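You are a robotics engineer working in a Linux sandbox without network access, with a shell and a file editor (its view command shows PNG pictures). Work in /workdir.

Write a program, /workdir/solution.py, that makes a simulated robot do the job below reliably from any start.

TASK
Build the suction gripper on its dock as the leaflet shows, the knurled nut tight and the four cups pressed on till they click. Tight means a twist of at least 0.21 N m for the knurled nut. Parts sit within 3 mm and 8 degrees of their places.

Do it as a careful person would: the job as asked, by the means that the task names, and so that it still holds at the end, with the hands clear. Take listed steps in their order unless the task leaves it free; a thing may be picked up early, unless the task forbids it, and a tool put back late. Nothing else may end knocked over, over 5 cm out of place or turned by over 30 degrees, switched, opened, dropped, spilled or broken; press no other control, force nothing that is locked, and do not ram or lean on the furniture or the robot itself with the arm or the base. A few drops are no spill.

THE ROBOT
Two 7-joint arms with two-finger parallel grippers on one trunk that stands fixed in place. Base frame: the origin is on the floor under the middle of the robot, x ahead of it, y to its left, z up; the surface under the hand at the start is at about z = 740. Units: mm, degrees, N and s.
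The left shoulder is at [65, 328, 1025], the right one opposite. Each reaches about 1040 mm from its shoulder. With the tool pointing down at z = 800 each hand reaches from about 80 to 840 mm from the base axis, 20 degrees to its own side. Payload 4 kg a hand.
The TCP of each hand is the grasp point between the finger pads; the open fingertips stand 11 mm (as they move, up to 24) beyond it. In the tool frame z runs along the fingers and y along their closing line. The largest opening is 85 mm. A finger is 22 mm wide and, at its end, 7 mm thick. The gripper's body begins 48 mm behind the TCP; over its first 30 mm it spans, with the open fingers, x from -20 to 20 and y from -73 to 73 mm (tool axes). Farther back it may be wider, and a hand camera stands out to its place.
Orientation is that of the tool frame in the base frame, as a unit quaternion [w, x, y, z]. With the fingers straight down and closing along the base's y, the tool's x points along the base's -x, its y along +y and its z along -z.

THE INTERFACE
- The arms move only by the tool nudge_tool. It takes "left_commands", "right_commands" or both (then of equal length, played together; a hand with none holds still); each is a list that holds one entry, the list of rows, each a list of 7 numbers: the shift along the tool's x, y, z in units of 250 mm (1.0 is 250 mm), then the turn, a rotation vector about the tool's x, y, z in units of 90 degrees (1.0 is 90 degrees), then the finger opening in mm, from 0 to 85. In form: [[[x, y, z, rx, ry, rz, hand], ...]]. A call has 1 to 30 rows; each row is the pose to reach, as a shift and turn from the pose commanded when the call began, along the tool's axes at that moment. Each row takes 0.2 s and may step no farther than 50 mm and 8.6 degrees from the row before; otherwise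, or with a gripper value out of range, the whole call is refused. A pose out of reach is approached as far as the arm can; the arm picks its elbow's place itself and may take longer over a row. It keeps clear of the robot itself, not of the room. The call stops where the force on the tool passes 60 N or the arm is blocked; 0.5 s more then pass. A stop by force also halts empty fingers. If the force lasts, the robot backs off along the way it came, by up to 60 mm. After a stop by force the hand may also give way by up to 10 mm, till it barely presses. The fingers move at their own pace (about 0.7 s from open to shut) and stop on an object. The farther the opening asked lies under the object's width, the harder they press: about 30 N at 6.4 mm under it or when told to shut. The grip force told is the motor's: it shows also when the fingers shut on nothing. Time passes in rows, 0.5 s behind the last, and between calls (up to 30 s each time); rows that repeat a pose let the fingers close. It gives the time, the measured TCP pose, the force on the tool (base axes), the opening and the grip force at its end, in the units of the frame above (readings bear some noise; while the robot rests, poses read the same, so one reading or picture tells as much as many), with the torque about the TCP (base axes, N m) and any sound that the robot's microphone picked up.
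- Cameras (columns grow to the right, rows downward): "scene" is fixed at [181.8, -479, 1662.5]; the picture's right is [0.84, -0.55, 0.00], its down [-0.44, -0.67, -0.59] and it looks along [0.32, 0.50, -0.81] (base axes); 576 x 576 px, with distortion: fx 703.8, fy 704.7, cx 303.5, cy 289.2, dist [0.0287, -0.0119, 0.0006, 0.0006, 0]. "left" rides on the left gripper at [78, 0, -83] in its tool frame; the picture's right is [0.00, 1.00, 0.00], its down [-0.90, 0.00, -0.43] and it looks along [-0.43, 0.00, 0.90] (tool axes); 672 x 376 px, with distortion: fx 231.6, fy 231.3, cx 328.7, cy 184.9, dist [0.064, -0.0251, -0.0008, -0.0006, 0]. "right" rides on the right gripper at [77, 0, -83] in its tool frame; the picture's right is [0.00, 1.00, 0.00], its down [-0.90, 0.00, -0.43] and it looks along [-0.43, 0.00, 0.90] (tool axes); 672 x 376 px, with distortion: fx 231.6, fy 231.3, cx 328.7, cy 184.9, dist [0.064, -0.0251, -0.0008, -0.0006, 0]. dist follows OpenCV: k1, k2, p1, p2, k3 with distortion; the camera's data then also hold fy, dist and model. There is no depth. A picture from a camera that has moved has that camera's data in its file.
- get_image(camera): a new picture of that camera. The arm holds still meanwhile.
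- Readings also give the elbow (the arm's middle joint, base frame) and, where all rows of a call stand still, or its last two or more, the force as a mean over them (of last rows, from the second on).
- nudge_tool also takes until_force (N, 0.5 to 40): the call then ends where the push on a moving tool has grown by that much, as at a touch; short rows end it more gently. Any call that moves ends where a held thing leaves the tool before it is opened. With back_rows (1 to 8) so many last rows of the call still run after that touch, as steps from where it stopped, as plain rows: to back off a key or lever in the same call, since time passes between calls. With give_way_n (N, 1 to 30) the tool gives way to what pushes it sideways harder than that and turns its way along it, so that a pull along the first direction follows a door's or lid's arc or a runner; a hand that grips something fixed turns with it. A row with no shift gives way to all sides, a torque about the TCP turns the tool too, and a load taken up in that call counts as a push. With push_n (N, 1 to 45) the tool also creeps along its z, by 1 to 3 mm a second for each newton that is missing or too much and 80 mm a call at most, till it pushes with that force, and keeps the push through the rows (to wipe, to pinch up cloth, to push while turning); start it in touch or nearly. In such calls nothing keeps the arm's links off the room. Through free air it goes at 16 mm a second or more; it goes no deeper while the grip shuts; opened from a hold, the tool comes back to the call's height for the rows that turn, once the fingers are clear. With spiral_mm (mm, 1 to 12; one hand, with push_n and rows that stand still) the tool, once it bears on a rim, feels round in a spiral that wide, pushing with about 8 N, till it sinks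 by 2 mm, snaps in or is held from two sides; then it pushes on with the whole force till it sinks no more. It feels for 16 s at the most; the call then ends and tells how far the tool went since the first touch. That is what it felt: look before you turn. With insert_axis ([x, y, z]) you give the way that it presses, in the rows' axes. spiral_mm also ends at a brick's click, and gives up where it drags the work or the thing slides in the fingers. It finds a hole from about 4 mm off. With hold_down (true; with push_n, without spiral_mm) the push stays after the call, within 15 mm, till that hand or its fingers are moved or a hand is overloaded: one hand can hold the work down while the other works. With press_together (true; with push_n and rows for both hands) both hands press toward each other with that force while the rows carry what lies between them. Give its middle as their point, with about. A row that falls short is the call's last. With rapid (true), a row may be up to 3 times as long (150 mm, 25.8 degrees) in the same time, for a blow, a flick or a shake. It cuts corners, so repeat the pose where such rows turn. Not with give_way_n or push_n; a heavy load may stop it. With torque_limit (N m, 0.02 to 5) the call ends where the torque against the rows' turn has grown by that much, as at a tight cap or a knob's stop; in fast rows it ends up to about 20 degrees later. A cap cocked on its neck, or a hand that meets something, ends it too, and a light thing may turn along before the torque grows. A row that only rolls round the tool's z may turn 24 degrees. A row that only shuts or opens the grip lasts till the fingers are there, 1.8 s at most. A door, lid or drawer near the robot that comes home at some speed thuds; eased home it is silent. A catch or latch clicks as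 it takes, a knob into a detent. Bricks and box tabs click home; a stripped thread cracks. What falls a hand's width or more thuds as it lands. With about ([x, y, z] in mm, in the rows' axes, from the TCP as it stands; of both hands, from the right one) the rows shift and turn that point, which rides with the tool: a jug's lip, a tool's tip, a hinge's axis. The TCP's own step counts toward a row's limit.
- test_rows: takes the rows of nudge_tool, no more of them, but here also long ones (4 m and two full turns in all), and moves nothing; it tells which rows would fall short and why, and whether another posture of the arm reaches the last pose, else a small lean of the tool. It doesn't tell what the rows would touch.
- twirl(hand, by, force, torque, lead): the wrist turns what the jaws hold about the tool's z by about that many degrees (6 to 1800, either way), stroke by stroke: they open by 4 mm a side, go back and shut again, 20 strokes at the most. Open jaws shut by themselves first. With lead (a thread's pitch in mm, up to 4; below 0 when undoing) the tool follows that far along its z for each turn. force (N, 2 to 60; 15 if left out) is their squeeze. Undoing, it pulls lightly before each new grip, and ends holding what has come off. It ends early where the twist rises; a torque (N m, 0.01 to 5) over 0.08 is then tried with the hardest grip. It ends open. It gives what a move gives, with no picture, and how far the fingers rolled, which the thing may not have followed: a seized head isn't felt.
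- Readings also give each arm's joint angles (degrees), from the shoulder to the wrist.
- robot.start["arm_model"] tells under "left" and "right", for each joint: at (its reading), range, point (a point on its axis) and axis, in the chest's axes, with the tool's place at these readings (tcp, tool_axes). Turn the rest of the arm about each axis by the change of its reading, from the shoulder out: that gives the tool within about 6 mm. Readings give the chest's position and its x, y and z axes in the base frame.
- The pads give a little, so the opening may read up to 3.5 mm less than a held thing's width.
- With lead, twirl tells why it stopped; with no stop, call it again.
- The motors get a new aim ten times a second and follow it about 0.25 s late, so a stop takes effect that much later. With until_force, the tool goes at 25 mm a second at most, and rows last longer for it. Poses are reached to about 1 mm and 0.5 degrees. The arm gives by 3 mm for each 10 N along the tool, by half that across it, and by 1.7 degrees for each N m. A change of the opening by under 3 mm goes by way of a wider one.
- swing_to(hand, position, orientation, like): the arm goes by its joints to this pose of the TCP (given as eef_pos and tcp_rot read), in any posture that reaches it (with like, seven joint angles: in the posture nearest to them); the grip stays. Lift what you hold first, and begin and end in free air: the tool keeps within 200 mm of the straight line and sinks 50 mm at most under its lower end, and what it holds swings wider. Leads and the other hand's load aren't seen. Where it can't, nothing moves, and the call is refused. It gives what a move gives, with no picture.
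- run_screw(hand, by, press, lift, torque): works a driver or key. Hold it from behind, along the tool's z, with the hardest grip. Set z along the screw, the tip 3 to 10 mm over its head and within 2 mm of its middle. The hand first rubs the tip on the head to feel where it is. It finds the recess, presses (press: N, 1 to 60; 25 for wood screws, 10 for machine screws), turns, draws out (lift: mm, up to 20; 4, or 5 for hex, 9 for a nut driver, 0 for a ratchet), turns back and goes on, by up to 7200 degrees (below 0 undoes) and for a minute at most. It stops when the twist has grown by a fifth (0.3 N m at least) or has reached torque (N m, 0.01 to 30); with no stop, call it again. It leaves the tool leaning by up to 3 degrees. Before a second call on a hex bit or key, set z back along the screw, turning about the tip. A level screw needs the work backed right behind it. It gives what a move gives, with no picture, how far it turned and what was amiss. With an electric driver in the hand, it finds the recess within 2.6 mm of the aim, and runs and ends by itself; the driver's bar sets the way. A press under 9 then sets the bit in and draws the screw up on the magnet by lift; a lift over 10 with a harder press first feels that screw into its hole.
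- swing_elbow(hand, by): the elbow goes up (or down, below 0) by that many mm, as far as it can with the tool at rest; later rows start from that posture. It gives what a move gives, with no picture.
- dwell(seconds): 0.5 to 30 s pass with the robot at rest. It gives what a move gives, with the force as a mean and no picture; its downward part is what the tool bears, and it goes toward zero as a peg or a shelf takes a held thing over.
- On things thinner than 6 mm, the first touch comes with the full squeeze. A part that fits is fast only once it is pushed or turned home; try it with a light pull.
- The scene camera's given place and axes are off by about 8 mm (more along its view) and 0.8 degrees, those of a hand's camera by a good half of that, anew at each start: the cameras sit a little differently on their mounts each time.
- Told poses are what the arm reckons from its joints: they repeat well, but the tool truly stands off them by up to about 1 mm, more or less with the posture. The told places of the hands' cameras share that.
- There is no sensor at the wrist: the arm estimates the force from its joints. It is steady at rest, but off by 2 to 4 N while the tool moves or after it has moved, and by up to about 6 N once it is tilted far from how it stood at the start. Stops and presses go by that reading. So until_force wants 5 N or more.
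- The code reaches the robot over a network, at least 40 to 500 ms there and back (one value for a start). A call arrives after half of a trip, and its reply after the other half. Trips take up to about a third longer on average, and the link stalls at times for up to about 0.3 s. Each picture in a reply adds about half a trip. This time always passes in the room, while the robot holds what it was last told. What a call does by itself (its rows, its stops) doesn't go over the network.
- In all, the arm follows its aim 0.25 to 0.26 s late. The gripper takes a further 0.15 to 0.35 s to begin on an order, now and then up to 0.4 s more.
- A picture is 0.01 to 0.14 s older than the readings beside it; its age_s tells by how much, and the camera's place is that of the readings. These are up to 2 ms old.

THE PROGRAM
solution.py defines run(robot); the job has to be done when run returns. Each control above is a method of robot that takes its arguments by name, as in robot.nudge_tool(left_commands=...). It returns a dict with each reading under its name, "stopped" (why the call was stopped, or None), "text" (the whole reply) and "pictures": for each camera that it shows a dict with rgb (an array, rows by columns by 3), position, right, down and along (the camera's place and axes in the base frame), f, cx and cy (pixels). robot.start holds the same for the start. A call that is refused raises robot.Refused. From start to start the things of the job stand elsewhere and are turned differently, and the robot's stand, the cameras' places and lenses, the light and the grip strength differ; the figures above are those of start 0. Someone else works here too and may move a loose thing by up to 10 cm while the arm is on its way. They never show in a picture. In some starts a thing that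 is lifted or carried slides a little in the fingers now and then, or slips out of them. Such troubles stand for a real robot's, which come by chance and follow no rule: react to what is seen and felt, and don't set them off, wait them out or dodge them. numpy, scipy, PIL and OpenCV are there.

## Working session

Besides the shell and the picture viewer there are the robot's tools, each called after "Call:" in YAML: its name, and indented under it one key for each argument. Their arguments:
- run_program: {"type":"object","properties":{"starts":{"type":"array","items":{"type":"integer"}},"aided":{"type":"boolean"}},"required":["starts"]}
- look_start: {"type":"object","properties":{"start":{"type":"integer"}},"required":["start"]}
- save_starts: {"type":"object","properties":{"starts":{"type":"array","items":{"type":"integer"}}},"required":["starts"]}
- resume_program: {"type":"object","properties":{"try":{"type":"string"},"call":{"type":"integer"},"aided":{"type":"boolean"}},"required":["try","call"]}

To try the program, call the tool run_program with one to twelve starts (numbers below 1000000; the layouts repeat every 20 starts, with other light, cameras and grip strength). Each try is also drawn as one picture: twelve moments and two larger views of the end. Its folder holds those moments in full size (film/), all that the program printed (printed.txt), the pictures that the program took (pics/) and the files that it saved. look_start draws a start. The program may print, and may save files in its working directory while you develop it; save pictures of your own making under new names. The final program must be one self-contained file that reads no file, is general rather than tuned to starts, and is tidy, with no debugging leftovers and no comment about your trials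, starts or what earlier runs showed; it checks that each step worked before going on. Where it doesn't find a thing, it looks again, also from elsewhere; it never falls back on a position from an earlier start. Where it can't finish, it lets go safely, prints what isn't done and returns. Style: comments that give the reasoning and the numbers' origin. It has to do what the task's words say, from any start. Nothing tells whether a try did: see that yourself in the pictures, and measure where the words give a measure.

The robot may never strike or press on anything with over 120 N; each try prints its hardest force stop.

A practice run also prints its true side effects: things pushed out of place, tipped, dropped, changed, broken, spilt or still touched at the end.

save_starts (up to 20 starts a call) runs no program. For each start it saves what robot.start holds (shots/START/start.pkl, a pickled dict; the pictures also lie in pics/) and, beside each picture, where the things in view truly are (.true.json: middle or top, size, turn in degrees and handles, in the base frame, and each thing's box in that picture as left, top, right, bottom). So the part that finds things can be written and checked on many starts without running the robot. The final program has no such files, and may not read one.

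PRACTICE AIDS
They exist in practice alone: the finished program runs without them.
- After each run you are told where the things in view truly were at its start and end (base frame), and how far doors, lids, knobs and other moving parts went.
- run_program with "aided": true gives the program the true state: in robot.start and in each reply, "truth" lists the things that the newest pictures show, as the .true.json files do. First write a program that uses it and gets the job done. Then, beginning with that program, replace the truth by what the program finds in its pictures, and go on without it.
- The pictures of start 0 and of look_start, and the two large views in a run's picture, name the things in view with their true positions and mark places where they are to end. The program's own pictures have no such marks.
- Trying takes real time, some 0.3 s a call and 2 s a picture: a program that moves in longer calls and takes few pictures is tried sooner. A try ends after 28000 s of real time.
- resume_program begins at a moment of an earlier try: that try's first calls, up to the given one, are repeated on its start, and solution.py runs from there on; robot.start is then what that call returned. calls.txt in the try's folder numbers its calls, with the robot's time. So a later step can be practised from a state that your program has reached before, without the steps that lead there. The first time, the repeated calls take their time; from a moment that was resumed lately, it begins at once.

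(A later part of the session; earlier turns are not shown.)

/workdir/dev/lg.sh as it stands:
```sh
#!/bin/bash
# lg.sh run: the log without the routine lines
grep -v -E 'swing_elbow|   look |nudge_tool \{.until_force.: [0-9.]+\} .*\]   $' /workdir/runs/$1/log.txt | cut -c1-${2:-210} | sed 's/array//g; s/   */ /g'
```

```bash
cd /workdir && sed -n 1,270p src/60_job.py
```

```text
# ---------------------------------------------------------------- the job

SURVEY = [(380, 500), (680, 400), (680, 130), (380, 170)]  # each arm's camera over its half of the table
# How far over its seat a part is let go at the least. A push on a stem would tip the manifold, which lies loose
# till the nut is on, and it could fling the other stems off as it springs back. The nut's thread starts 10 mm up.
LET_GO = {"stem": 2, "nut": 9}
TOUCH = 8.0  # N; the force reading wanders by up to 4 N on the move
MOST_MOVES, MOST_HITCHES = 90, 8  # in all, for 17 parts that may each need shifting; and for one step
NUT_TORQUE = 0.35  # N m; 0.21 is asked for, and the wrist's reading is rough


class Job:
    def __init__(self, robot):
        self.robot, self.room = robot, Room()
        self.arms = [Arm(robot, side) for side in ("left", "right")]
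        self.planner = Planner(self.room, self.arms)
        self.pick, self.held = None, None  # the part in hand: how it was taken, and its pose in the hand
        self.plainness = 0.0  # the share of its edges that showed when it was gripped

    # ------------------------------------------------------------ getting about

    def body(self, arm, hand, gap):
        """Points of the hand at this pose, at its present opening and the coming one, and of its load."""
        if self.pick and self.pick.arm is arm:
            hold = self.pick.hold
            return np.vstack([hand_points(hand, hold.opening, hold.width), (hand * self.held)(self.pick.part.solid.skin)])
        return hand_points(hand, max(gap, arm.opening), min(gap, arm.opening))

    def route(self, arm, goals, gap, terrain):
        """The corners of a way through the goals, as low as leaves 15 mm under the hand and its load."""
        corners = [arm.pose] + goals
        poses = [pose for a, b in zip(corners, corners[1:]) for pose in [a] + arm.steps(a, b, 15)]
        needs = [pose.p[2] + terrain.rise(self.body(arm, pose, gap), 9) + 12 for pose in poses]
        height = max([need for need, pose in zip(needs, poses) if need > pose.p[2]], default=0)
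        corners = [arm.pose] + [Pose(at_height(pose.p, max(pose.p[2], height)), pose.R) for pose in corners] + goals[-1:]
        return [b for a, b in zip(corners, corners[1:]) if norm(b.p - a.p) + norm(turn_between(a.R, b.R)) > 0.01]

    def way(self, arm, goal, gap):
        """Where the straight route leaves the arm's reach, the hand comes upright before the shoulder and turns."""
        if apart(arm.pose.p, goal.p) < 6 and norm(turn_between(arm.pose.R, goal.R)) < 4:
            return [goal]
        terrain = Terrain(self.room.things)
        upright = [Pose((470, arm.sign * 250, CRUISE), pointing(yaw_and_lean(pose)[0])) for pose in (arm.pose, goal)]
        for goals in ([goal], [upright[0], goal], [upright[1], goal], upright + [goal]):
            corners = self.route(arm, goals, gap, terrain)
            if all(arm.reaches(pose, 2) for a, b in zip([arm.pose] + corners, corners) for pose in arm.steps(a, b, 30)):
                break
        return corners

    def go(self, arm, goal, gap=None):
        """Takes the hand to the goal over all that is in the way, with the other hand parked."""
        for other in self.arms:
            if other is not arm and goal is not arm.park and apart(other.pose.p, other.park.p) > 20:
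                self.go(other, other.park)
        gap = arm.gap if gap is None else gap
        stopped = arm.move(*self.way(arm, goal, gap), rest=2, gap=gap)
        if stopped == FELL_SHORT or arm.twisted:
            arm.untwist()
            stopped = arm.move(*self.way(arm, goal, gap), rest=2, gap=gap)
        if stopped == FELL_SHORT:
            arm.barred.append(goal)
        if stopped:
            raise Hitch(f"the {arm.side} arm stopped on its way: {stopped}")
        if goal.p[2] > TABLE + 80:
            arm.raise_elbow()

    def clear_pose(self, arm, hand, gap):
        """The pose, raised if need be till the hand is well clear of everything."""
        return hand.shifted(max(Terrain(self.room.things).rise(self.body(arm, hand, gap), 9) + 12, 0) * Z)

    # ------------------------------------------------------------ taking stock

    def survey(self):
        """Looks the table over, finds how each camera truly sits, and finds the things."""
        room, views = self.room, {}
        for arm in self.arms:
            arm.swing(arm.park)
        for arm in self.arms:
            views[arm] = arm.sweep([overhead((x, arm.sign * y), 380) for x, y in SURVEY])
            arm.swing(arm.park)
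            arm.tint, arm.camera = table_tint(views[arm]), camera_from_pads(views[arm], arm.camera)
            for view in views[arm]:
                view.adjust(arm.camera, arm.tint)
        everything = sum(views.values(), [])
        room.map_table(everything)
        for kinds, least_area in FIXTURES:
            room.discover_missing(everything, [(kinds, least_area)])
            if kinds[0] == "dock":
                self.search(kinds[:1], groups=FIXTURES[2:])
            if kinds[0] != "leaflet" and room.one(kinds[0]):
                arm, view = self.view_of(room.one(kinds[0]).middle, 380)
                views[arm].append(view)
                everything.append(view)
                room.confirm(everything, kinds, least_area)
        if not room.one("dock"):
            raise Trouble("the dock is nowhere to be seen")
        for arm in self.arms:
            arm.camera = camera_from_things(views[arm], arm.camera, room)
            for view in views[arm]:
                view.adjust(arm.camera, arm.tint)
        for thing in room.things:
            room.replace(thing, best_of([room.refine(everything, thing, room.others(thing))]) or thing)
        room.discover_missing(everything)
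        for part in room.loose():
            if part.merit < 0.9 and part in room.things:
                self.look_over(part.middle, part)
        self.search(ZONES)

    def view_of(self, point, height):
        """The arm that gets there best, and its picture of a place from this height."""
        options = []
        for arm, yaw, (lean, back) in itertools.product(
                self.arms, (0, -30, 30, -60, 60), ((25.4, 0.25), (25.4, 0.05), (25.4, 0.5), (25.4, 0.7), (0, -0.2))):
            # The camera stands back by a share of its height, so that the fingers hide nothing near the place.
            hand = overhead(at_height(point, 0) - back * height * towards(yaw), height, yaw, lean)
            if arm.reaches(hand):
                options.append((apart(arm.pose.p, hand.p) / 600 + abs(yaw) / 100 + abs(back - 0.25) * 3
                                + max(12 - arm.joints(hand)[1], 0) / 8, arm, hand))
        if not options:
            raise Hitch("a place to be looked at is out of reach")
        _, arm, hand = min(options, key=lambda option: option[0])
        self.go(arm, self.clear_pose(arm, hand, 85), 85)
        return arm, arm.look()

    def look_over(self, point, part=None):
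        self.room.update(self.view_of(point, 300)[1], part)

    def search(self, kinds, first=(), groups=None):
        """Looks from place after place till all things of these kinds are accounted for."""
        places = [(x, y * way) for x, way in ((540, 1), (330, -1), (750, 1)) for y in range(-480, 721, 240)]
        for point in [*first, *places]:
            if not any(self.room.missing(kind) for kind in kinds):
                break
            with contextlib.suppress(Hitch):
                if groups:
                    self.room.discover_missing([self.view_of(point, 380)[1]], groups)
                else:
                    self.look_over(point)

    # ------------------------------------------------------------ taking a part and putting it down

    def sight(self, pick):
        """Looks at a part from over the place where it is to be gripped."""
        arm, hand = pick.arm, pick.hand.shifted(pick.way_out)
        wide = Terrain(self.room.things).rise(hand_points(hand, 85, pick.hold.opening), 9) < -10
        self.go(arm, hand, 85 if wide else pick.hold.opening)
        missing = self.room.missing(pick.part.kind)
        self.room.update(arm.look(), pick.part)
        if self.room.missing(pick.part.kind) > missing:
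            self.look_over(pick.part.middle)

    def take(self, pick):
        """Brings the fingers round the part and grips it."""
        arm, hold = pick.arm, pick.hold
        self.go(arm, pick.hand.shifted(pick.way_out), hold.opening)
        if abs(arm.opening - hold.opening) > 2:
            arm.grip(hold.opening)
        width = 0 if arm.move(pick.hand, pace=5, rest=1, until_force=TOUCH + 2) else arm.grip(0)
        if pick.rough and 7 < width < hold.opening - 2:
            self.pick, self.held = pick._replace(hold=hold._replace(width=width)), hold.part
            self.room.replace(pick.part, None)
            arm.move(pick.hand.shifted(pick.way_out), pace=5, rest=1, until_force=2 * TOUCH)
            return
        if abs(width - hold.width) < 3.5:
            view = arm.look()
            # The pads bring the part to the middle between them; otherwise it is where it stood.
            self.pick, self.held = pick, hold.part.shifted((view.hand.inverse() * pick.hand).p * [1, 0, 1])
            if self.see_in_hand(view, lifted=False) < 4:
                self.room.replace(pick.part, None)
                return
        # The next try is made from another side, after a look from above.
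        self.let_go(arm, hold.opening, pick.way_out)
        arm.barred.append(pick.hand)
        self.planner.surprises.append(pick.part.middle)
        self.look_over(pick.part.middle, pick.part)
        raise Hitch(f"the {pick.part.kind} is not in the fingers as planned")

    def let_go(self, arm, opening, way_out=HOVER * Z):
        """Opens the fingers and draws the hand back."""
        self.pick = self.held = None
        if arm.gap != opening:
            arm.grip(opening)
        arm.move(arm.pose.shifted(way_out), pace=25, rest=2)

    def check_held(self, plan):
        """If the part is no longer between the fingers, it is looked for, first on the seats it may have hit."""
        pick, arm, dock = self.pick, self.pick.arm, self.room.one("dock")
        if (arm.grip(0) if arm.reply["stopped"] else arm.opening) > pick.hold.width - 8:
            return
        self.pick, self.held, fell_at, kind = None, None, arm.pose.p, pick.part.kind
        arm.heard.discard("snap")
        if plan.step and apart(fell_at, dock.middle) < 130:
            if plan.step.port is None:
                self.go(arm, self.clear_pose(arm, plan.put.shifted(HOVER * Z), pick.hold.opening), pick.hold.opening)
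            view = arm.look() if plan.step.port is None else self.view_of(dock.middle, 320)[1]
            for step in self.undone():
                height = self.room.height_over_seat(view, step) if step.kind == kind and self.room.missing(kind) else None
                if height is not None:
                    self.settle(step, height, fastened=False)
        self.search((kind,), [fell_at])
        raise Hitch(f"the {kind} slipped out of the fingers")

    def carry(self, plan, goal):
        """Takes the part in hand to the goal and returns a picture of it there."""
        arm = self.pick.arm
        far = apart(arm.pose.p, goal.p)
        try:
            # It stays low for most of the way, so that it does not fall far if it slips.
            if far > 230 and goal.p[2] > arm.pose.p[2] + 90:
                near = arm.between(arm.pose, goal)(1 - 160 / far)
                near = self.clear_pose(arm, Pose(at_height(near.p, arm.pose.p[2] + 45), near.R), 0)
                if arm.reaches(near):
                    self.go(arm, near)
            self.go(arm, goal)
        finally:
            self.check_held(plan)
        return arm.look()

    def see_in_hand(self, view, lifted=True):
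        """Finds how the part sits in the fingers.

        Returns how far its ends are from where the plan has them, or infinity if it can't be made out.
        """
        hold, solid, before = self.pick.hold, self.pick.part.solid, self.held
        down = -view.hand.R[2]
        across = np.cross(Y, down)

        def held(x):
            return (Pose(hold.contact + x[0] * across + x[1] * Y + x[2] * down, turn_by((0, x[3], x[4])))
                    * before.shifted(-hold.contact))

        targets = [(view, solid, lambda x: view.hand * held(x), view.cover([]))]
        spread = np.array([0.7, 0.4, 0.5, 1.2, 1e-3 if self.pick.part.kind in ROUND else 1])

        def fit_from(acrosses, downs, tips, spread):
            starts = grid(acrosses, [0], downs, tips, [0])
            start = likeliest(targets, starts, np.mean(tips) * np.eye(5)[3])
            return fit_edges(targets, spread, (3, 2, 2, 1.5, 1), start=start)

        # One picture tells across from down but poorly, so only what can have happened is tried, the simplest
        # first. On the table the part may stand off to a side. In the air it may sink, or tip if it is knocked.
        x, support = fit_edges(targets, spread)
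        self.note = [x, support]
        if lifted:
            rivals = [(fit_from([0], np.arange(-3, 14, 0.5), [0], spread * [0.4, 1, 2, 0.3, 1]), 0.04)]
            rivals += [(fit_from([0], np.arange(-6, 14), tip + np.arange(-15, 16, 3), 1.5 * spread), 0.15)
                       for tip in ([0] if max(support, rivals[0][0][1]) > 0.8 * self.plainness else range(-90, 91, 30))]
        else:
            rivals = [(fit_from(np.arange(-15, 15.1, 0.75), [0], [0], 1.5 * spread), 0.15)]
        self.note += rivals[0][0]
        x, support = max([((x, support), 0), *rivals], key=lambda entry: entry[0][1] - entry[1])[0]
        if not lifted:
            self.plainness = support
        if support < 0.45 * self.plainness:
            return np.inf
        self.held = held(x)
        ends = np.array([0 * Z, solid.height * Z])
        return float(np.linalg.norm(self.held(ends) - hold.part(ends), axis=1).max())

    def accept_hold(self):
        """Plans on with the part as it sits in the fingers now."""
        self.pick = self.pick._replace(hold=self.pick.hold._replace(part=self.held))

    def set_down(self, plan=None):
        """Puts the part in hand on the table, where the plan has it or else on the nearest free spot."""
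        arm, kind, solid = self.pick.arm, self.pick.part.kind, self.pick.part.solid
        for _ in range(3):
            if not plan:
                self.accept_hold()
                plan = self.planner.putting_away(self.pick)
```

```bash
cd /workdir && sed -n 271,510p src/60_job.py; cat dev/dbg.py dev/drops.py
```

```text
            if not plan:
                raise Trouble(f"there is no place to set the {kind} down")
            put = plan.put
            view = self.carry(plan, put.shifted(35 * Z))
            if self.pick.rough or not 4 < self.see_in_hand(view) < np.inf:
                break
            plan = None
        rise = max(TABLE + 0.3 - Thing(kind, put * self.held).foot,
                   Terrain(self.room.things).rise(hand_points(put, self.pick.hold.opening, self.pick.hold.width), 2) - 1)
        arm.move(put.shifted(rise * Z), pace=4, rest=1, until_force=TOUCH)
        there = Thing(kind, arm.measured() * self.held)
        tilt = min(LOOKS[kind].tilts, key=lambda tilt: abs(tilt - there.pose.tilt))
        there = self.room.replace(None, Thing(kind, resting(solid, there.middle, tipped(there.yaw, tilt), TABLE)))
        self.let_go(arm, self.pick.hold.opening)
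        self.room.update(arm.look(), there)
        self.search((kind,), [there.middle])

    # ------------------------------------------------------------ putting a part on the dock

    def aim(self, plan):
        """Brings the part over its seat and sees both in one picture.

        Returns the plan, made anew if the part has slid, and the hand's pose that has the part on its seat.
        """
        step = plan.step
        for _ in range(4):
            view = self.carry(plan, plan.put.shifted((TABLE + step.entry + 12 - (plan.put * self.held).p[2]) * Z))
            slid = self.see_in_hand(view)
            if slid < 3.5:
                seat = self.room.refit_gripper(view, step, [Thing(step.kind, view.hand * self.held)])
                seat, R = seat or self.room.seat(step), view.hand.R
                if step.kind not in ROUND:
                    R = turn(Z, wrap(seat.yaw - (view.hand * self.held).yaw, 90)) @ R
                return plan, Pose(seat.p - R @ self.held.p, R)
            self.accept_hold()
            lean = upright_lean(self.held)
            plan = slid < np.inf and abs(lean) < (3 if step.kind == "nut" else 35) and self.planner.seating(
                self.pick._replace(hand=view.hand), lean, step, Terrain(self.room.things))
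            if not plan:
                break
        raise Hitch(f"the {step.kind} has slid in the fingers")

    def lower(self, plan, seated, feel):
        """Lowers the part as far as it is to be held, feeling round for its hole if asked to.

        Returns whether it got there. A cup that stays on the barb's ridge, 7 mm up, is pressed home later.
        """
        arm, step = self.pick.arm, plan.step
        short = max((plan.put * self.pick.hold.part).p[2] - TABLE - step.seat, LET_GO.get(step.kind, 0))
        beyond = 3 if step.kind == "cup" else 0

        def down_to(leeway):
            off = arm.measured().p - seated.p - short * Z
            return norm(off[:2]) < 5 and -8 < off[2] < leeway

        arm.heard.discard("snap")
        arm.move(seated.shifted((step.entry - step.seat + 4) * Z), pace=5, rest=1)
        for force in (TOUCH, TOUCH + 6):
            arm.move(seated.shifted((short - beyond) * Z), pace=2.5, until_force=force)
            self.check_held(plan)
            if "snap" in arm.heard if step.kind == "cup" else down_to(3):
                return True
        leeway = {"nut": 4, "cup": 8.5}.get(step.kind, 3)
        if feel and not down_to(leeway):
            arm.move(rest=2, push_n=12, spiral_mm=4, insert_axis=(-arm.pose.R[2]).tolist())
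            self.check_held(plan)
        return down_to(leeway)

    def tighten(self):
        """Runs the nut down its thread of 1.5 mm pitch till the wrist feels the torque."""
        arm = self.pick.arm
        for _ in range(6):
            arm.call(self.robot.twirl, hand=arm.side, by=1080, force=15, torque=NUT_TORQUE, lead=1.5)
            arm.pose, arm.gap = arm.measured(), arm.opening
            if "rose to the torque" in arm.reply["text"]:
                return True
        return False

    def press_cup(self, step):
        """Presses on the cup's top with the fingertips nearly shut. Returns whether it is down."""
        top = self.room.seat(step)(SHAPES["cup"].height * Z)
        poses = [Pose(top - fingertips(8) * R[:, 2], R)
                 for R in (pointing(yaw, lean) for lean in (0, 12) for yaw in range(-60, 61, 30))]
        arm, down = min(itertools.product(self.arms, poses),
                        key=lambda way: Planner.effort(*way) + yaw_and_lean(way[1])[1] / 12)
        self.go(arm, down.shifted(25 * Z), 8)
        arm.heard.discard("snap")
        arm.move(down.shifted(-6 * Z), pace=2.5, until_force=20)
        pressed = "snap" in arm.heard or arm.measured().p[2] < down.p[2] + 2
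        self.let_go(arm, 8)
        return pressed

    def settle(self, step, height, fastened):
        """Deals with a part that is seen at this height over its seat. One that is lodged counts as loose again.

        fastened tells whether a cup has clicked or the nut has been tightened.
        """
        if step.kind == "cup":
            if not fastened and not self.press_cup(step):
                raise Trouble("a cup does not click")
        elif step.kind == "nut" and fastened and height > 6:
            raise Trouble("the nut got tight before it was down")
        elif height > 6 or step.kind == "nut" and not fastened:
            self.room.things.append(Thing(step.kind, self.room.seat(step).shifted(height * Z)))
            return
        self.room.mount(step)

    def inspect(self, arm, step):
        """Looks whether the part that has just been let go is home."""
        fastened = step.kind == "nut" or step.kind == "cup" and "snap" in arm.heard
        height = self.room.height_over_seat(arm.look(), step)
        if height is None and not fastened:
            self.search((step.kind,), [self.room.seat(step).p])
        # A part that went on as it should and is nowhere else to be found is there after all.
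        if self.room.missing(step.kind):
            self.settle(step, height or 0.0, fastened)

    def check_gripper(self):
        """Looks at the ports from above. A part that has left its port is to be put on again."""
        room = self.room
        _, view = self.view_of(room.one("dock").middle, 320)
        for arm in self.arms:
            arm.heard.discard("thud")
        room.update(view)
        for step in reversed(STEPS):
            if room.exposed(step) and room.height_over_seat(view, step) is None:
                room.replace(room.mounted.pop(step), None)
                room.discover_missing([view])
                self.search((step.kind,))
                if room.missing(step.kind):
                    room.mount(step)

    def insert(self, plan):
        """Puts the part in hand on the dock, lets go, and makes sure that it is home."""
        arm, step, opening = self.pick.arm, plan.step, self.pick.hold.opening
        for attempt in range(3):
            plan, seated = self.aim(plan)
            if self.lower(plan, seated, feel=attempt > 0):
                break
        else:
            raise Hitch(f"the {step.kind} does not go on")
        if step.kind == "nut" and not self.tighten():
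            raise Trouble("the nut does not get tight")
        self.let_go(arm, opening)
        self.inspect(arm, step)
        if step not in self.room.mounted:
            raise Hitch(f"the {step.kind} is not on its seat")

    # ------------------------------------------------------------ step by step

    def next_plan(self, step):
        """The next move towards the step, planned from a close look at the part that is to be taken."""
        plan = None
        for looks in range(6):
            if not any(part.kind == step.kind for part in self.room.loose()):
                self.search((step.kind,))
            plan = plan or self.planner.next_move(step)
            if not plan:
                for arm in self.arms:
                    arm.barred.clear()
                for part in self.room.loose():
                    if part.kind == step.kind and part in self.room.things:
                        self.look_over(part.middle, part)
                self.search(ZONES)
                raise Hitch(f"no {step.kind} is to be seen where a hand can get at it")
            pick = plan.pick
            self.sight(pick)
            plan = self.planner.revised(plan)
            # A look from where the hand will grip is the surest, so a changed plan gets another.
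            if plan and (looks >= 2 or plan.pick.arm is pick.arm and apart(plan.pick.hand.p, pick.arm.pose.p) < 30
                         and norm(turn_between(plan.pick.hand.R, pick.hand.R)) < 50):
                return plan
        raise Hitch(f"the pictures of the {pick.part.kind} do not agree")

    def do(self, step):
        """Makes one move towards the step: takes a part and puts it on the dock or on a better spot."""
        plan = self.next_plan(step)
        self.take(plan.pick)
        (self.insert if plan.step else self.set_down)(plan)

    def undone(self):
        return [step for step in STEPS if step not in self.room.mounted]

    def build(self):
        """Works through the leaflet, always at the first step that is not done."""
        hitches, in_doubt = Counter(), False
        for _ in range(MOST_MOVES):
            step = (self.undone() or STEPS[-1:])[0]
            try:
                if self.pick:
                    self.set_down()
                elif in_doubt or any("thud" in arm.heard for arm in self.arms):
                    self.check_gripper()
                    in_doubt = False
                elif self.undone():
                    self.do(step)
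                    # What is in the ports is checked once all four are filled, before the next parts cover it.
                    in_doubt = step.port is not None and all(later.kind != step.kind for later in self.undone())
                else:
                    return
            except (Hitch, self.robot.Refused) as hitch:
                hitches[step] += 1
                if hitches[step] > MOST_HITCHES:
                    raise Trouble(str(hitch)) from hitch
                print(f"Trying again: {hitch}.")
                in_doubt = True
        raise Trouble("the parts do not stay where they are put")

    def finish(self):
        """Sets down what is still in hand, right below if there is no better place, and parks the hands."""
        failures = (Hitch, Trouble, self.robot.Refused)
        with contextlib.suppress(*failures):
            if self.pick:
                self.set_down()
        with contextlib.suppress(*failures):
            if self.pick:
                arm = self.pick.arm
                arm.move(Pose(at_height(arm.pose.p, TABLE), arm.pose.R), pace=5, until_force=TOUCH)
                self.let_go(arm, self.pick.hold.opening)
        for arm in self.arms:
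            with contextlib.suppress(*failures):
                self.go(arm, arm.park, 85)


def run(robot):
    job = Job(robot)
    try:
        job.survey()
        job.build()
    except (Hitch, Trouble, robot.Refused) as trouble:
        print(f"Stopped: {trouble}.")
    finally:
        job.finish()
    left = Counter(step.kind for step in job.undone())
    print("Not done: " + ", ".join(f"{count} x {kind}" for kind, count in left.items()) if left else
          "The gripper is built.")
import pickle,time,sys,traceback,json
np.set_printoptions(precision=2,suppress=True,linewidth=200)
AB={'marker sleeve':'sleeve','bumper ring':'ring','manifold':'manifold','stem retainer':'retainer','bronze filter':'filter','cup stem':'stem','knurled nut':'nut','suction cup':'cup'}
class D: states=0; n=0; t=0; calls=0; truth=None; log=open('log.txt','w'); t0=time.time(); job=None
def log(*a):
    print('%6.1f c%d'%(D.t,D.calls),*a,file=D.log,flush=True)
class Spy:
    def __init__(s,robot): s.robot=robot; s.start=robot.start; s.Refused=robot.Refused
    def __getattr__(s,name):
        f=getattr(s.robot,name)
        def g(**k):
            if D.t>2700: raise SystemError('too long')
            r=f(**k); D.calls+=1; D.t=r.get('t',D.t)
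            if name=='get_image': D.P=r['pictures'][k['camera']]; D.truth=r.get('truth')
            elif name!='test_rows':
                side=k.get('hand') or ('left' if 'left_commands' in k else 'right')
                ex={a:b for a,b in r.items() if not a.startswith(('left','right','chest','stopped')) and a not in('t','text','pictures','truth')}
                if r['stopped'] or ex or 'short' in r['text'] or name not in('nudge_tool','swing_to') or (len(k)>1 and name!='swing_to'):
                    log('     ',name,{a:b for a,b in k.items() if a in('until_force','push_n','spiral_mm','by')},np.array(r[side+'_eef_pos']),'F',np.array(r[side+'_force']),'gap',r[side+'_finger_gap'],'j',np.round(r[side+'_joint angles']).astype(int),ex or '',(r['stopped'] or '').replace('the force on the tool changed by as much as was asked','FELT').split(';')[0][:150],[l[:200] for l in r['text'].split('\n') if 'short' in l or 'spiral' in l or 'twist' in l] or '')
            return r
        return g
_view=Arm.view
def _view_and_save(self,P):
    v=_view(self,P); D.n+=1; Q=dict(P); Q['rgb']=cv2.imencode('.png',np.asarray(Q['rgb']))[1]; j=D.job
    Q.update(gap=v.gap,hand=(v.hand.p,v.hand.R),camera=(self.camera.p,self.camera.R),tint=self.tint,side=self.side,truth=D.truth,
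             things=[(t.kind,t.pose.p,t.pose.R) for t in j.room.things],mounted={tuple(s):j.room.things.index(t) for s,t in j.room.mounted.items()},twist=j.room.twist,
             held=j.held and (j.pick.part.kind,j.held.p,j.held.R,j.pick.hold.contact,j.pick.hold.width))
    v.name='v%03d'%D.n; pickle.dump(Q,open(v.name+'.pkl','wb')); log('   look',v.name,self.side,v.hand.p,'gap',v.gap)
    return v
Arm.view=_view_and_save
def true_of(t):
    c=[u for u in D.truth or [] if AB.get(u['name'])==t.kind]
    u=min(c,key=lambda u:norm(np.array(u['centre'])-t.middle),default=None)
    return '' if u is None or (t.kind=='cup' and len(c)<4 and norm(np.array(u['centre'])-t.middle)>45) else 'TRUE %s tilt %s err %s'%(u['centre'],u['tilt'],(t.middle-u['centre']).round(1))
def desc(t): return '%s %s tilt %.1f yaw %.1f m%.2f'%(t.kind,t.middle.round(1),t.pose.tilt,t.yaw,t.merit)
def wrapm(cls,name,before=None,after=None):
    f=getattr(cls,name)
    def g(self,*a,**k):
        t0=time.time(); b=before(self,*a,**k) if before else None
        r=f(self,*a,**k)
        if after: after(self,r,b,time.time()-t0,*a,**k)
        return r
    setattr(cls,name,g)
def showplan(self,plan,b,dt,step):
    if not plan: return log('PLAN none',step)
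    k=plan.pick; y,l=yaw_and_lean(k.hand); y2,l2=yaw_and_lean(plan.put); e=Thing(k.part.kind,plan.put*k.hold.part)
    log('PLAN %s %s %s t%.0f c%.1f/%.1f y%.0f l%.0f w%.0f tip%.1f -> %s y%.0f l%.0f (%.1fs)'%(k.arm.side[0],k.part.kind,k.part.middle.round(1),k.part.pose.tilt,k.cost,plan.cost,wrap(y),l,k.hold.width,k.hold.part.local(fingertips(k.hold.width)*Z)[2],'port %s +%.1f'%(step.port,e.foot-740-plan.step.seat) if plan.step else '%s t%.0f +%.1f'%(e.middle[:2].round(),e.pose.tilt,e.foot-740),wrap(y2),l2,dt))
wrapm(Planner,'next_move',None,showplan)
wrapm(Planner,'revised',None,lambda self,p,b,dt,old:showplan(self,p,b,dt,old.step))
def upd(self,r,b,dt,view,part=None):
    for t in self.things:
        if t not in b:
            o=min((u for u in b if u.kind==t.kind),key=lambda u:apart(u.middle,t.middle),default=None)
            if o is None or o is part or apart(o.middle,t.middle)>3 or abs(o.pose.tilt-t.pose.tilt)>10: log('    now',desc(t),'moved %.1f'%apart(o.middle,t.middle) if o else 'new',true_of(t))
    for o in b:
        if o not in self.things and not any(t.kind==o.kind and apart(t.middle,o.middle)<6 for t in self.things): log('    GONE',desc(o),true_of(o))
wrapm(Room,'update',lambda self,*a,**k:list(self.things),upd)
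def inhand(self,r,b,dt,view,lifted=True):
    t=Thing(self.pick.part.kind,view.hand*self.held); x,s1,y,s2=self.note; log('    in hand %.1f'%r,x.round(1),'%.2f'%s1,y.round(1),'%.2f'%s2,true_of(t))
wrapm(Job,'see_in_hand',None,inhand)
wrapm(Room,'refit_gripper',lambda self,v,step,f:self.seat(step),lambda self,r,b,dt,v,step,f:log('    seat',r and (r.p.round(1),(r.p-b.p).round(1),'yaw %.1f twist %.1f'%(r.yaw,self.twist)),'s%.2f'%self.support))
wrapm(Room,'height_over_seat',None,lambda self,r,b,dt,v,step:log('    HOME' if r is not None and r<6 else '    NOT HOME',step.kind,np.hstack(self.note),true_of(Thing(step.kind,self.seat(step)))))
wrapm(Job,'lower',None,lambda self,r,b,dt,plan,seated,feel:log('  lower' if r else '  LOWER FAILED',plan.step.kind,'off',self.pick and self.pick.arm.measured().p-seated.p))
wrapm(Room,'confirm',lambda self,v,k,l:self.one(k[0]),lambda self,r,b,dt,v,k,l:log('  confirm',desc(b),'->',desc(self.one(k[0])),'%.0fs'%dt))
wrapm(Arm,'untwist',lambda self:log('UNTWIST',self.read('joint angles')))
_print=print
def print(*a,**k):
    if 'file' not in k: log('PRINT',*a)
    _print(*a,**k)
wrapm(Job,'search',lambda self,kinds,first=(),groups=None:[k for k in kinds if self.room.missing(k)] and log('SEARCH',[k for k in kinds if self.room.missing(k)]))
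def surveyed(self,r,b,dt):
    for a in self.arms: log(a.side,a.camera.p-CAMERA.p,turn_between(CAMERA.R,a.camera.R),a.tint)
    for t in self.room.things: log('  ',desc(t))
    log('survey real %.0f s'%dt)
wrapm(Job,'survey',None,surveyed)
def save_state(self,step):
    r=self.room; pp=lambda P:(P.p,P.R); log('==== STEP',STEPS.index(step),tuple(step),'real %.0f'%(time.time()-D.t0))
    pickle.dump(dict(step=STEPS.index(step),calls=D.calls,t=D.t,inland=r.inland,twist=r.twist,things=[(t.kind,pp(t.pose),t.merit) for t in r.things],mounted={STEPS.index(s):r.things.index(t) for s,t in r.mounted.items()},
        arms=[dict(shoulder=a.shoulder,offset=a.offset,pose=pp(a.pose),gap=a.gap,camera=pp(a.camera),told_camera=pp(a.told_camera),tint=a.tint) for a in self.arms]),open('state%03d.pkl'%(D.calls if D.states else 0),'wb')); D.states+=(1)
wrapm(Job,'do',save_state)
wrapm(Job,'check_gripper',lambda self:log('CHECK'))
RESUME=None
_init=Job.__init__
def _init2(self,robot):
    D.job=self
    if RESUME:
        st=pickle.load(open('/workdir/start0_state.pkl' if 0 else RESUME,'rb')); s0=pickle.load(open('/workdir/shots/0/start.pkl','rb'))
        robot.start=dict(robot.start,arm_model=s0['arm_model'],pictures=s0['pictures'])
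    _init(self,Spy(robot))
    if RESUME:
        r=self.room; r.inland,r.twist=st['inland'],st['twist']
        for k,p,m in st['things']: r.things.append(Thing(k,Pose(*p))); r.things[-1].merit=m
        r.mounted={STEPS[i]:r.things[j] for i,j in st['mounted'].items()}; D.calls=st['calls']
        for a,d in zip(self.arms,st['arms']):
            for k,v in d.items(): setattr(a,k,Pose(*v) if isinstance(v,tuple) else v)
        self.survey=lambda:None
Job.__init__=_init2
_run=run
def run(robot):
    try: _run(robot)
    except Exception: log(traceback.format_exc()); print(traceback.format_exc().strip().split('\n')[-1][:150])
    log('END real %.0f cpu %.0f'%(time.time()-D.t0,time.process_time()))
# dev only: lets go of parts over the gripper on purpose, to exercise the recovery
_aim=Job.aim
D.rng=None; D.dropped=set()
def _aim_and_drop(self,plan):
    plan,seated=_aim(self,plan)
    if D.rng is None:
        D.rng=np.random.default_rng(int(abs(self.room.one('dock').middle[0]*100)))
        D.when={int(D.rng.choice(c)) for c in DROPS}; log('DROPS',sorted(D.when))
    i=STEPS.index(plan.step)
    if i in D.when and i not in D.dropped:
        D.dropped.add(i); arm=self.pick.arm; s=plan.step
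        off=towards(D.rng.uniform(0,360))*D.rng.choice([0,12,25,40,60]); op=self.pick.hold.opening
        goal=self.clear_pose(arm,arm.pose.shifted(off),0)
        log('DROP',s.kind,s.port,off,goal.p-arm.pose.p)
        self.go(arm,goal); arm.move(rest=5,gap=min(op+10,85)); arm.move(arm.pose.shifted(50*Z),rest=3); arm.grip(0)
        self.check_held(plan); log('STILL HELD'); return _aim(self,plan)
    return plan,seated
Job.aim=_aim_and_drop
DROPS=[(3,4),(5,6),(7,8,9,10),(0,1,2,11,12),(13,14),(15,16)]
```

```bash
cd /workdir && dev/lg.sh 018_start8 200 | tail -90
```

```text
1360.6 c609 PLAN l retainer [321.1 179.1 748.8] t0 c1.7/2.1 y-50 l0 w28 tip8.2 -> port None +0.0 y-46 l0 (0.0s)
1372.9 c613 now retainer [319.5 179.4 748.8] tilt 0.0 yaw 85.0 m0.92 moved 1.7 TRUE [325.0, 175.0, 749.0] tilt 180 err [-5.5 4.4 -0.2]
1372.9 c613 PLAN l retainer [319.5 179.4 748.8] t0 c0.9/1.3 y-50 l0 w28 tip8.2 -> port None +0.0 y-46 l0 (0.0s)
1378.4 c615 nudge_tool {'until_force': 10.0} [320. 178.8 780.2] F [-0.2 -0.5 3.1] gap 39.2 j [ 29 30 -1 133 2 17 18] stopped in row 15 (left hand): FELT 
1385.7 c618 now retainer [321.9 174.8 748.8] tilt 0.0 yaw -4.9 m1.33 moved 5.1 TRUE [325.0, 175.0, 749.0] tilt 180 err [-3.1 -0.2 -0.2]
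1385.7 c618 PRINT Trying again: the retainer is not in the fingers as planned.
1385.7 c618 CHECK
1392.2 c621 seat (([485.5, -0.7, 851.8]), ([-1.3, 0.3, 0.3]), 'yaw -0.9 twist -1.1') s0.65
1392.2 c621 HOME stem [ 0.65 0.47 -0.22 0.7 -9. ] TRUE [487.0, -1.0, 876.0] tilt 0 err [-1.4 0.3 0.5]
1392.2 c621 seat (([434.4, 52.1, 851.5]), ([-0. , -0.1, 0. ]), 'yaw -0.9 twist -1.0') s0.64
1392.2 c621 HOME stem [ 0.18 0.44 -1.24 0.76 -9. ] TRUE [435.0, 52.0, 876.0] tilt 0 err [-0.3 0.3 0.5]
1392.2 c621 seat (([487.1, 103.2, 851.4]), ([-0.3, -0.3, -0.1]), 'yaw -0.9 twist -1.0') s0.65
1392.2 c621 HOME stem [ 1.09 0.82 -1.74 0.7 -9. ] TRUE [488.0, 103.0, 876.0] tilt 0 err [-0.6 0.4 0.5]
1392.2 c621 seat (([538.4, 50.4, 851.2]), ([-0.2, -0.2, -0.3]), 'yaw -1.0 twist -1.0') s0.66
1392.2 c621 HOME stem [-0.84 -0.21 2.25 0.75 -9. ] TRUE [540.0, 50.0, 876.0] tilt 0 err [-1.4 0.6 0.5]
1392.2 c621 ==== STEP 11 ('retainer', None, 128, 162) real 1705
1392.2 c621 PLAN l retainer [321.9 174.8 748.8] t0 c4.3/4.4 y45 l-7 w50 tip4.3 -> [525. 300.] t0 +0.0 y40 l-7 (0.1s)
1398.3 c623 now retainer [318.6 170. 748.8] tilt 0.0 yaw 84.7 m1.11 moved 5.9 TRUE [325.0, 175.0, 749.0] tilt 180 err [-6.4 -5. -0.2]
1398.3 c623 PLAN l retainer [318.6 170. 748.8] t0 c4.1/4.1 y45 l-7 w53 tip4.3 -> [525. 300.] t0 +0.0 y40 l-7 (0.1s)
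1419.5 c633 now retainer [518.6 297.2 748.8] tilt 0.0 yaw 84.1 m0.88 moved 7.4 
1419.5 c633 GONE retainer [525. 300.9 748.8] tilt 0.0 yaw 79.7 m0.00 
1419.5 c633 ==== STEP 11 ('retainer', None, 128, 162) real 1739
1419.5 c633 PLAN l retainer [518.6 297.2 748.8] t0 c0.8/1.5 y39 l0 w28 tip6.2 -> port None +0.0 y-46 l0 (0.0s)
1421.4 c635 now retainer [519.9 298.3 748.8] tilt 0.0 yaw 84.8 m0.92 moved 1.7 
1421.4 c635 PLAN l retainer [519.9 298.3 748.8] t0 c0.7/1.4 y40 l0 w28 tip6.2 -> port None +0.0 y-46 l0 (0.0s)
1426.8 c637 nudge_tool {'until_force': 10.0} [519.7 297.4 780.2] F [-1.1 0.8 3.8] gap 39.7 j [ 14 41 15 103 -16 37 -29] stopped in row 15 (left hand): FELT 
1433.9 c641 now retainer [527.1 304.7 748.8] tilt 0.0 yaw 84.8 m1.36 moved 9.6 
1433.9 c641 GONE retainer [519.9 298.3 748.8] tilt 0.0 yaw 84.8 m0.92 
1433.9 c641 PRINT Trying again: the retainer is not in the fingers as planned.
1433.9 c641 CHECK
1438.4 c643 seat (([485.5, -0.8, 851.7]), ([-0.2, -0.3, 0.2]), 'yaw -0.9 twist -1.0') s0.62
1438.4 c643 HOME stem [ 0.66 0.54 -0.08 0.7 -9. ] 
1438.4 c643 seat (([434.4, 52. , 851.5]), ([-0.1, -0.1, 0. ]), 'yaw -0.9 twist -0.9') s0.63
1438.4 c643 HOME stem [ 0.23 0.6 -1.62 0.73 -9. ] 
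1438.4 c643 seat (([487.2, 103.1, 851.4]), ([-0.3, -0.2, -0.1]), 'yaw -0.9 twist -0.9') s0.64
1438.4 c643 HOME stem [ 1.11 0.83 -1.76 0.68 -9. ] 
1438.4 c643 seat (([538.4, 50.3, 851.2]), ([-0.2, -0.2, -0.3]), 'yaw -1.0 twist -1.0') s0.64
1438.4 c643 HOME stem [-0.85 -0.17 2.26 0.73 -9. ] 
1438.4 c643 ==== STEP 11 ('retainer', None, 128, 162) real 1763
1438.4 c643 PLAN l retainer [527.1 304.7 748.8] t0 c1.5/2.0 y-50 l0 w28 tip6.2 -> port None +0.0 y-46 l0 (0.0s)
1448.0 c646 now retainer [518.5 305.4 748.8] tilt 0.0 yaw 84.0 m0.91 moved 8.6 
1448.0 c646 GONE retainer [527.1 304.7 748.8] tilt 0.0 yaw 84.8 m1.36 
1448.0 c646 PLAN l retainer [518.5 305.4 748.8] t0 c0.8/1.2 y-51 l0 w28 tip6.2 -> port None +0.0 y-46 l0 (0.0s)
1455.0 c649 nudge_tool {'until_force': 10.0} [519.5 305.4 780. ] F [-0.6 0. 4.2] gap 39.7 j [ -4 42 -11 103 12 37 38] stopped in row 15 (left hand): FELT 
1462.7 c652 now retainer [526.6 304.2 748.8] tilt 0.0 yaw 84.8 m1.35 moved 8.2 TRUE [524.0, 302.0, 749.0] tilt 180 err [ 2.6 2.2 -0.2]
1462.7 c652 GONE retainer [518.5 305.4 748.8] tilt 0.0 yaw 84.0 m0.91 TRUE [524.0, 302.0, 749.0] tilt 180 err [-5.5 3.4 -0.2]
1462.7 c652 PRINT Trying again: the retainer is not in the fingers as planned.
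1462.7 c652 CHECK
1467.2 c654 seat (([485.7, -0.7, 851.7]), ([-0. , -0. , 0.2]), 'yaw -0.9 twist -1.0') s0.62
1467.2 c654 HOME stem [ 0.63 0.47 -0.14 0.71 -9. ] TRUE [487.0, -1.0, 876.0] tilt 0 err [-1.1 0.5 0.5]
1467.2 c654 seat (([434.6, 52.2, 851.6]), ([-0.1, -0.1, 0.1]), 'yaw -0.9 twist -1.0') s0.63
1467.2 c654 HOME stem [ 0.16 0.45 -1.28 0.74 -9. ] TRUE [435.0, 52.0, 876.0] tilt 0 err [-0.1 0.4 0.5]
1467.2 c654 seat (([487.4, 103.3, 851.3]), ([-0.3, -0.2, -0.2]), 'yaw -0.9 twist -0.9') s0.63
1467.2 c654 HOME stem [ 1.13 0.85 -1.79 0.69 -9. ] TRUE [488.0, 103.0, 876.0] tilt 0 err [-0.4 0.6 0.5]
1467.2 c654 seat (([538.6, 50.5, 851.2]), ([-0.1, -0.2, -0.3]), 'yaw -0.9 twist -1.0') s0.64
1467.2 c654 HOME stem [-0.85 -0.17 2.28 0.74 -9. ] TRUE [540.0, 50.0, 876.0] tilt 0 err [-1.2 0.7 0.5]
1467.2 c654 ==== STEP 11 ('retainer', None, 128, 162) real 1792
1467.2 c654 PLAN l retainer [526.6 304.2 748.8] t0 c4.6/4.8 y-135 l0 w50 tip3.0 -> [525. 350.] t0 +0.0 y-80 l0 (0.1s)
1480.5 c658 now retainer [526.5 306.2 748.8] tilt 0.0 yaw 85.1 m0.88 moved 2.0 TRUE [524.0, 302.0, 749.0] tilt 180 err [ 2.5 4.2 -0.2]
1480.5 c658 PLAN l retainer [526.5 306.2 748.8] t0 c4.1/4.3 y-135 l0 w50 tip3.0 -> [525. 350.] t0 +0.0 y-80 l0 (0.1s)
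1501.8 c668 now retainer [524.1 356.1 748.8] tilt 0.0 yaw 54.9 m0.93 moved 6.3 TRUE [526.0, 350.0, 749.0] tilt 180 err [-1.9 6.1 -0.2]
1501.8 c668 GONE retainer [524.7 349.8 748.8] tilt 0.0 yaw 140.2 m0.00 TRUE [526.0, 350.0, 749.0] tilt 180 err [-1.3 -0.2 -0.2]
1501.8 c668 ==== STEP 11 ('retainer', None, 128, 162) real 1826
1501.8 c668 PLAN l retainer [524.1 356.1 748.8] t0 c0.8/1.3 y-80 l0 w28 tip6.2 -> port None +0.0 y-46 l0 (0.0s)
1504.0 c670 now retainer [524.3 355.4 748.8] tilt 0.0 yaw 54.8 m0.93 moved 0.7 TRUE [526.0, 350.0, 749.0] tilt 180 err [-1.7 5.4 -0.2]
1504.0 c670 PLAN l retainer [524.3 355.4 748.8] t0 c0.8/1.3 y-80 l0 w28 tip6.2 -> port None +0.0 y-46 l0 (0.0s)
1509.5 c672 nudge_tool {'until_force': 10.0} [525.4 355.2 780.1] F [-0.2 0.4 3.5] gap 38.9 j [ -5 41 -3 102 3 37 81] stopped in row 15 (left hand): FELT 
1516.6 c675 now retainer [528.8 348. 748.8] tilt 0.0 yaw 55.0 m1.33 moved 8.7 
1516.6 c675 GONE retainer [524.3 355.4 748.8] tilt 0.0 yaw 54.8 m0.93 
1516.6 c675 PRINT Trying again: the retainer is not in the fingers as planned.
1516.6 c675 CHECK
1524.0 c678 seat (([485.2, -0.5, 851.7]), ([-0.7, -0.1, 0.2]), 'yaw -0.9 twist -1.0') s0.62
1524.0 c678 HOME stem [ 0.68 0.46 -0.12 0.69 -9. ] 
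1524.0 c678 seat (([434.2, 52.3, 851.5]), ([-0.1, -0.1, -0. ]), 'yaw -0.9 twist -0.9') s0.62
1524.0 c678 HOME stem [ 0.17 0.43 -1.28 0.74 -9. ] 
1524.0 c678 seat (([486.9, 103.5, 851.3]), ([-0.3, -0.2, -0.2]), 'yaw -0.9 twist -0.9') s0.62
1524.0 c678 HOME stem [ 1.07 0.87 -1.84 0.71 -9. ] 
1524.0 c678 seat (([538.1, 50.6, 851.1]), ([-0.1, -0.2, -0.4]), 'yaw -1.0 twist -1.0') s0.62
1524.0 c678 HOME stem [-0.37 -0.04 1.71 0.72 -9. ] 
1524.0 c678 ==== STEP 11 ('retainer', None, 128, 162) real 1852
1524.0 c678 PLAN l retainer [528.8 348. 748.8] t0 c1.5/2.1 y10 l0 w28 tip6.2 -> port None +0.0 y-46 l0 (0.0s)
1531.6 c680 now retainer [519.7 349.3 748.8] tilt 0.0 yaw 54.9 m0.93 moved 9.2 
1531.6 c680 GONE retainer [528.8 348. 748.8] tilt 0.0 yaw 55.0 m1.33 
1531.6 c680 PLAN l retainer [519.7 349.3 748.8] t0 c0.8/1.3 y10 l0 w28 tip6.2 -> port None +0.0 y-46 l0 (0.0s)
1537.5 c682 nudge_tool {'until_force': 10.0} [519. 349.6 780. ] F [-1.6 -0.1 3.8] gap 38.9 j [ 2 41 8 103 -8 36 0] stopped in row 15 (left hand): FELT 
1545.2 c685 now retainer [527.3 346.9 748.8] tilt 0.0 yaw 55.3 m1.33 moved 8.0 TRUE [526.0, 350.0, 749.0] tilt 180 err [ 1.3 -3.1 -0.2]
1545.2 c685 GONE retainer [519.7 349.3 748.8] tilt 0.0 yaw 54.9 m0.93 TRUE [526.0, 350.0, 749.0] tilt 180 err [-6.3 -0.7 -0.2]
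1545.2 c685 PRINT Stopped: the retainer is not in the fingers as planned.
1551.7 c688 PRINT Not done: 1 x retainer, 1 x nut, 4 x cup
1551.7 c688 END real 1877 cpu 229
```

```bash
cd /workdir && cat dev/h1.py dev/h6.py dev/h7.py dev/tools.py; ls runs/018_start8 | head -30; ls runs/018_start8/film
```

```text
exec(open('/workdir/dev/tools.py').read())
run=sys.argv[1]; ims=[]
for n in sys.argv[2:]:
    v=loadview(f'/workdir/runs/{run}/v{int(n):03d}.pkl'); P=v.P
    if P['held']:
        k,p,R,c,w=P['held']; pose=v.hand*Pose(p,R); cen=pose(SHAPES[k].middle); th=[(SHAPES[k],pose)]
    else:
        cen=v.hand((0,0,80)); th=[]
    ims+=[crop(v,th,cen,60,S=3.3,dots=d,label=v.name,gam=0.7) for d in (False,True)][:2 if th else 1]
sheet(ims,4)
exec(open('/workdir/dev/tools.py').read())
# h6.py run views...: whole pictures
ims=[]
for n in sys.argv[2:]:
    P=loadpic(f'/workdir/runs/{sys.argv[1]}/v{int(n):03d}.pkl'); im=(255*(P['rgb']/255.)**0.75).astype(np.uint8); cv2.putText(im,n,(3,14),0,0.5,(255,255,0),1); ims.append(im)
sheet(ims,2)
exec(open('/workdir/dev/tools.py').read())
# h7.py run x y z half views...: crops round a point, with the things as the next picture knows them
run=sys.argv[1]; c=np.array(sys.argv[2:5],float); half=int(sys.argv[5]); ims=[]
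for n in map(int,sys.argv[6:]):
    v=loadview(f'/workdir/runs/{run}/v{n:03d}.pkl')
    try: N=pickle.load(open(f'/workdir/runs/{run}/v{n+1:03d}.pkl','rb'))
    except Exception: N=v.P
    th=[Thing(k,Pose(p,R)) for k,p,R in N['things']]
    ims+=[crop(v,[(u.solid,u.pose) for u in th if apart(u.middle,c)<90],c,half,S=150/half,label=v.name,gam=0.7,dots=d) for d in (False,True)]
sheet(ims,4)
import glob,pickle,json,sys,os,time
SRC=''.join(open(f).read()+'\n\n' for f in sorted(glob.glob('/workdir/src/*.py')))
exec(compile(SRC,'src','exec'))
np.set_printoptions(precision=2,suppress=True,linewidth=200)
def loadpic(f):
    if f.endswith('.png'):
        P=json.load(open(f[:-4]+'.json')); P['rgb']=cv2.imread(f)[:,:,::-1].copy(); return P
    d=pickle.load(open(f,'rb')); d=d if 'rgb' in d else list(d['pictures'].values())[0]
    if d['rgb'].ndim<3: d['rgb']=cv2.imdecode(d['rgb'],1)
    return d
def loadview(f,camera=None,tint=(0,0.1),told=None):
    P=loadpic(f)
    if 'hand' in P: v=View(P,Pose(*P['hand']),P['gap'],camera or Pose(*P['camera']),P['tint'])
    else: v=View(P,told_pose(P)*(told or CAMERA).inverse(),P.get('gap',85),camera or CAMERA,tint)
    v.name=os.path.basename(f)[:-4]; v.side=P.get('side'); v.P=P; return v
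def crop(v,things,centre,half,S=5,dots=True,gam=0.8,label=None,step=None):
    c=np.round(v.project(np.array(centre,float))).astype(int)
    M=np.array([[S,0,-S*(c[0]-half)],[0,S,-S*(c[1]-half)]],float); n=int(2*half*S)
    im=cv2.warpAffine(v.rgb,M,(n,n),flags=cv2.INTER_CUBIC); im=(255*(im/255.)**gam).astype(np.uint8)
    if dots:
        for sol,pose in things:
            p,_=sol.visible_edges(pose.local(v.eye),step or norm(v.eye-pose.p)/v.focal[0]*2.5)
            for u in (v.project(pose(p))-(c-half))*S:
                cv2.circle(im,(int(u[0]*16),int(u[1]*16)),14,(255,0,255),-1,cv2.LINE_AA,4)
    if label: cv2.putText(im,str(label),(3,14),0,0.5,(255,255,0),1)
    return im
def sheet(ims,cols,out='/workdir/tmp/m.png'):
    h=max(i.shape[0] for i in ims); w=max(i.shape[1] for i in ims)
    ims=[np.pad(i,((0,h-i.shape[0]),(0,w-i.shape[1]),(0,0))) for i in ims]
    while len(ims)%cols: ims.append(np.zeros_like(ims[0]))
    cv2.imwrite(out,np.vstack([np.hstack(ims[i:i+cols]) for i in range(0,len(ims),cols)])[:,:,::-1])
def survey_views(s):
    fs=sorted(glob.glob('/workdir/runs/0%s_start%d/v*.pkl'%('09' if s<10 else '10',s)))
    return [loadview(f,told=CAMERA.shifted((-2.45,0.7,3.85)) if s==18 and i<4 else None) for i,f in enumerate(fs)]
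def truth(s):
    return json.load(open('/workdir/runs/0%s_start%d/truth.json'%('09' if s<10 else '10',s)))
AB={'marker sleeve':'sleeve','bumper ring':'ring','manifold':'manifold','stem retainer':'retainer','bronze filter':'filter','cup stem':'stem','knurled nut':'nut','suction cup':'cup'}
def room_of(v,run):
    f=sorted(glob.glob(f'/workdir/runs/{run}/state*.pkl'))[0]; st=pickle.load(open(f,'rb'))
    r=Room(); r.inland=st['inland']; r.twist=v.P['twist']; r.things=[Thing(k,Pose(p,R)) for k,p,R in v.P['things']]
    r.mounted={next(s for s in STEPS if tuple(s)[:2]==k[:2]):r.things[i] for k,i in v.P['mounted'].items()}
    return r
calls.txt
film
film.png
log.txt
pics
printed.txt
solution.py
state000.pkl
state038.pkl
state053.pkl
state067.pkl
state080.pkl
state093.pkl
state109.pkl
state128.pkl
state144.pkl
state158.pkl
state172.pkl
state187.pkl
state200.pkl
state212.pkl
state233.pkl
state250.pkl
state266.pkl
state287.pkl
state302.pkl
state315.pkl
state327.pkl
state340.pkl
state358.pkl
00_0s.png
01_38s.png
02_110s.png
03_171s.png
04_245s.png
05_341s.png
06_538s.png
07_741s.png
08_972s.png
09_1142s.png
10_1335s.png
11_1552s.png
```

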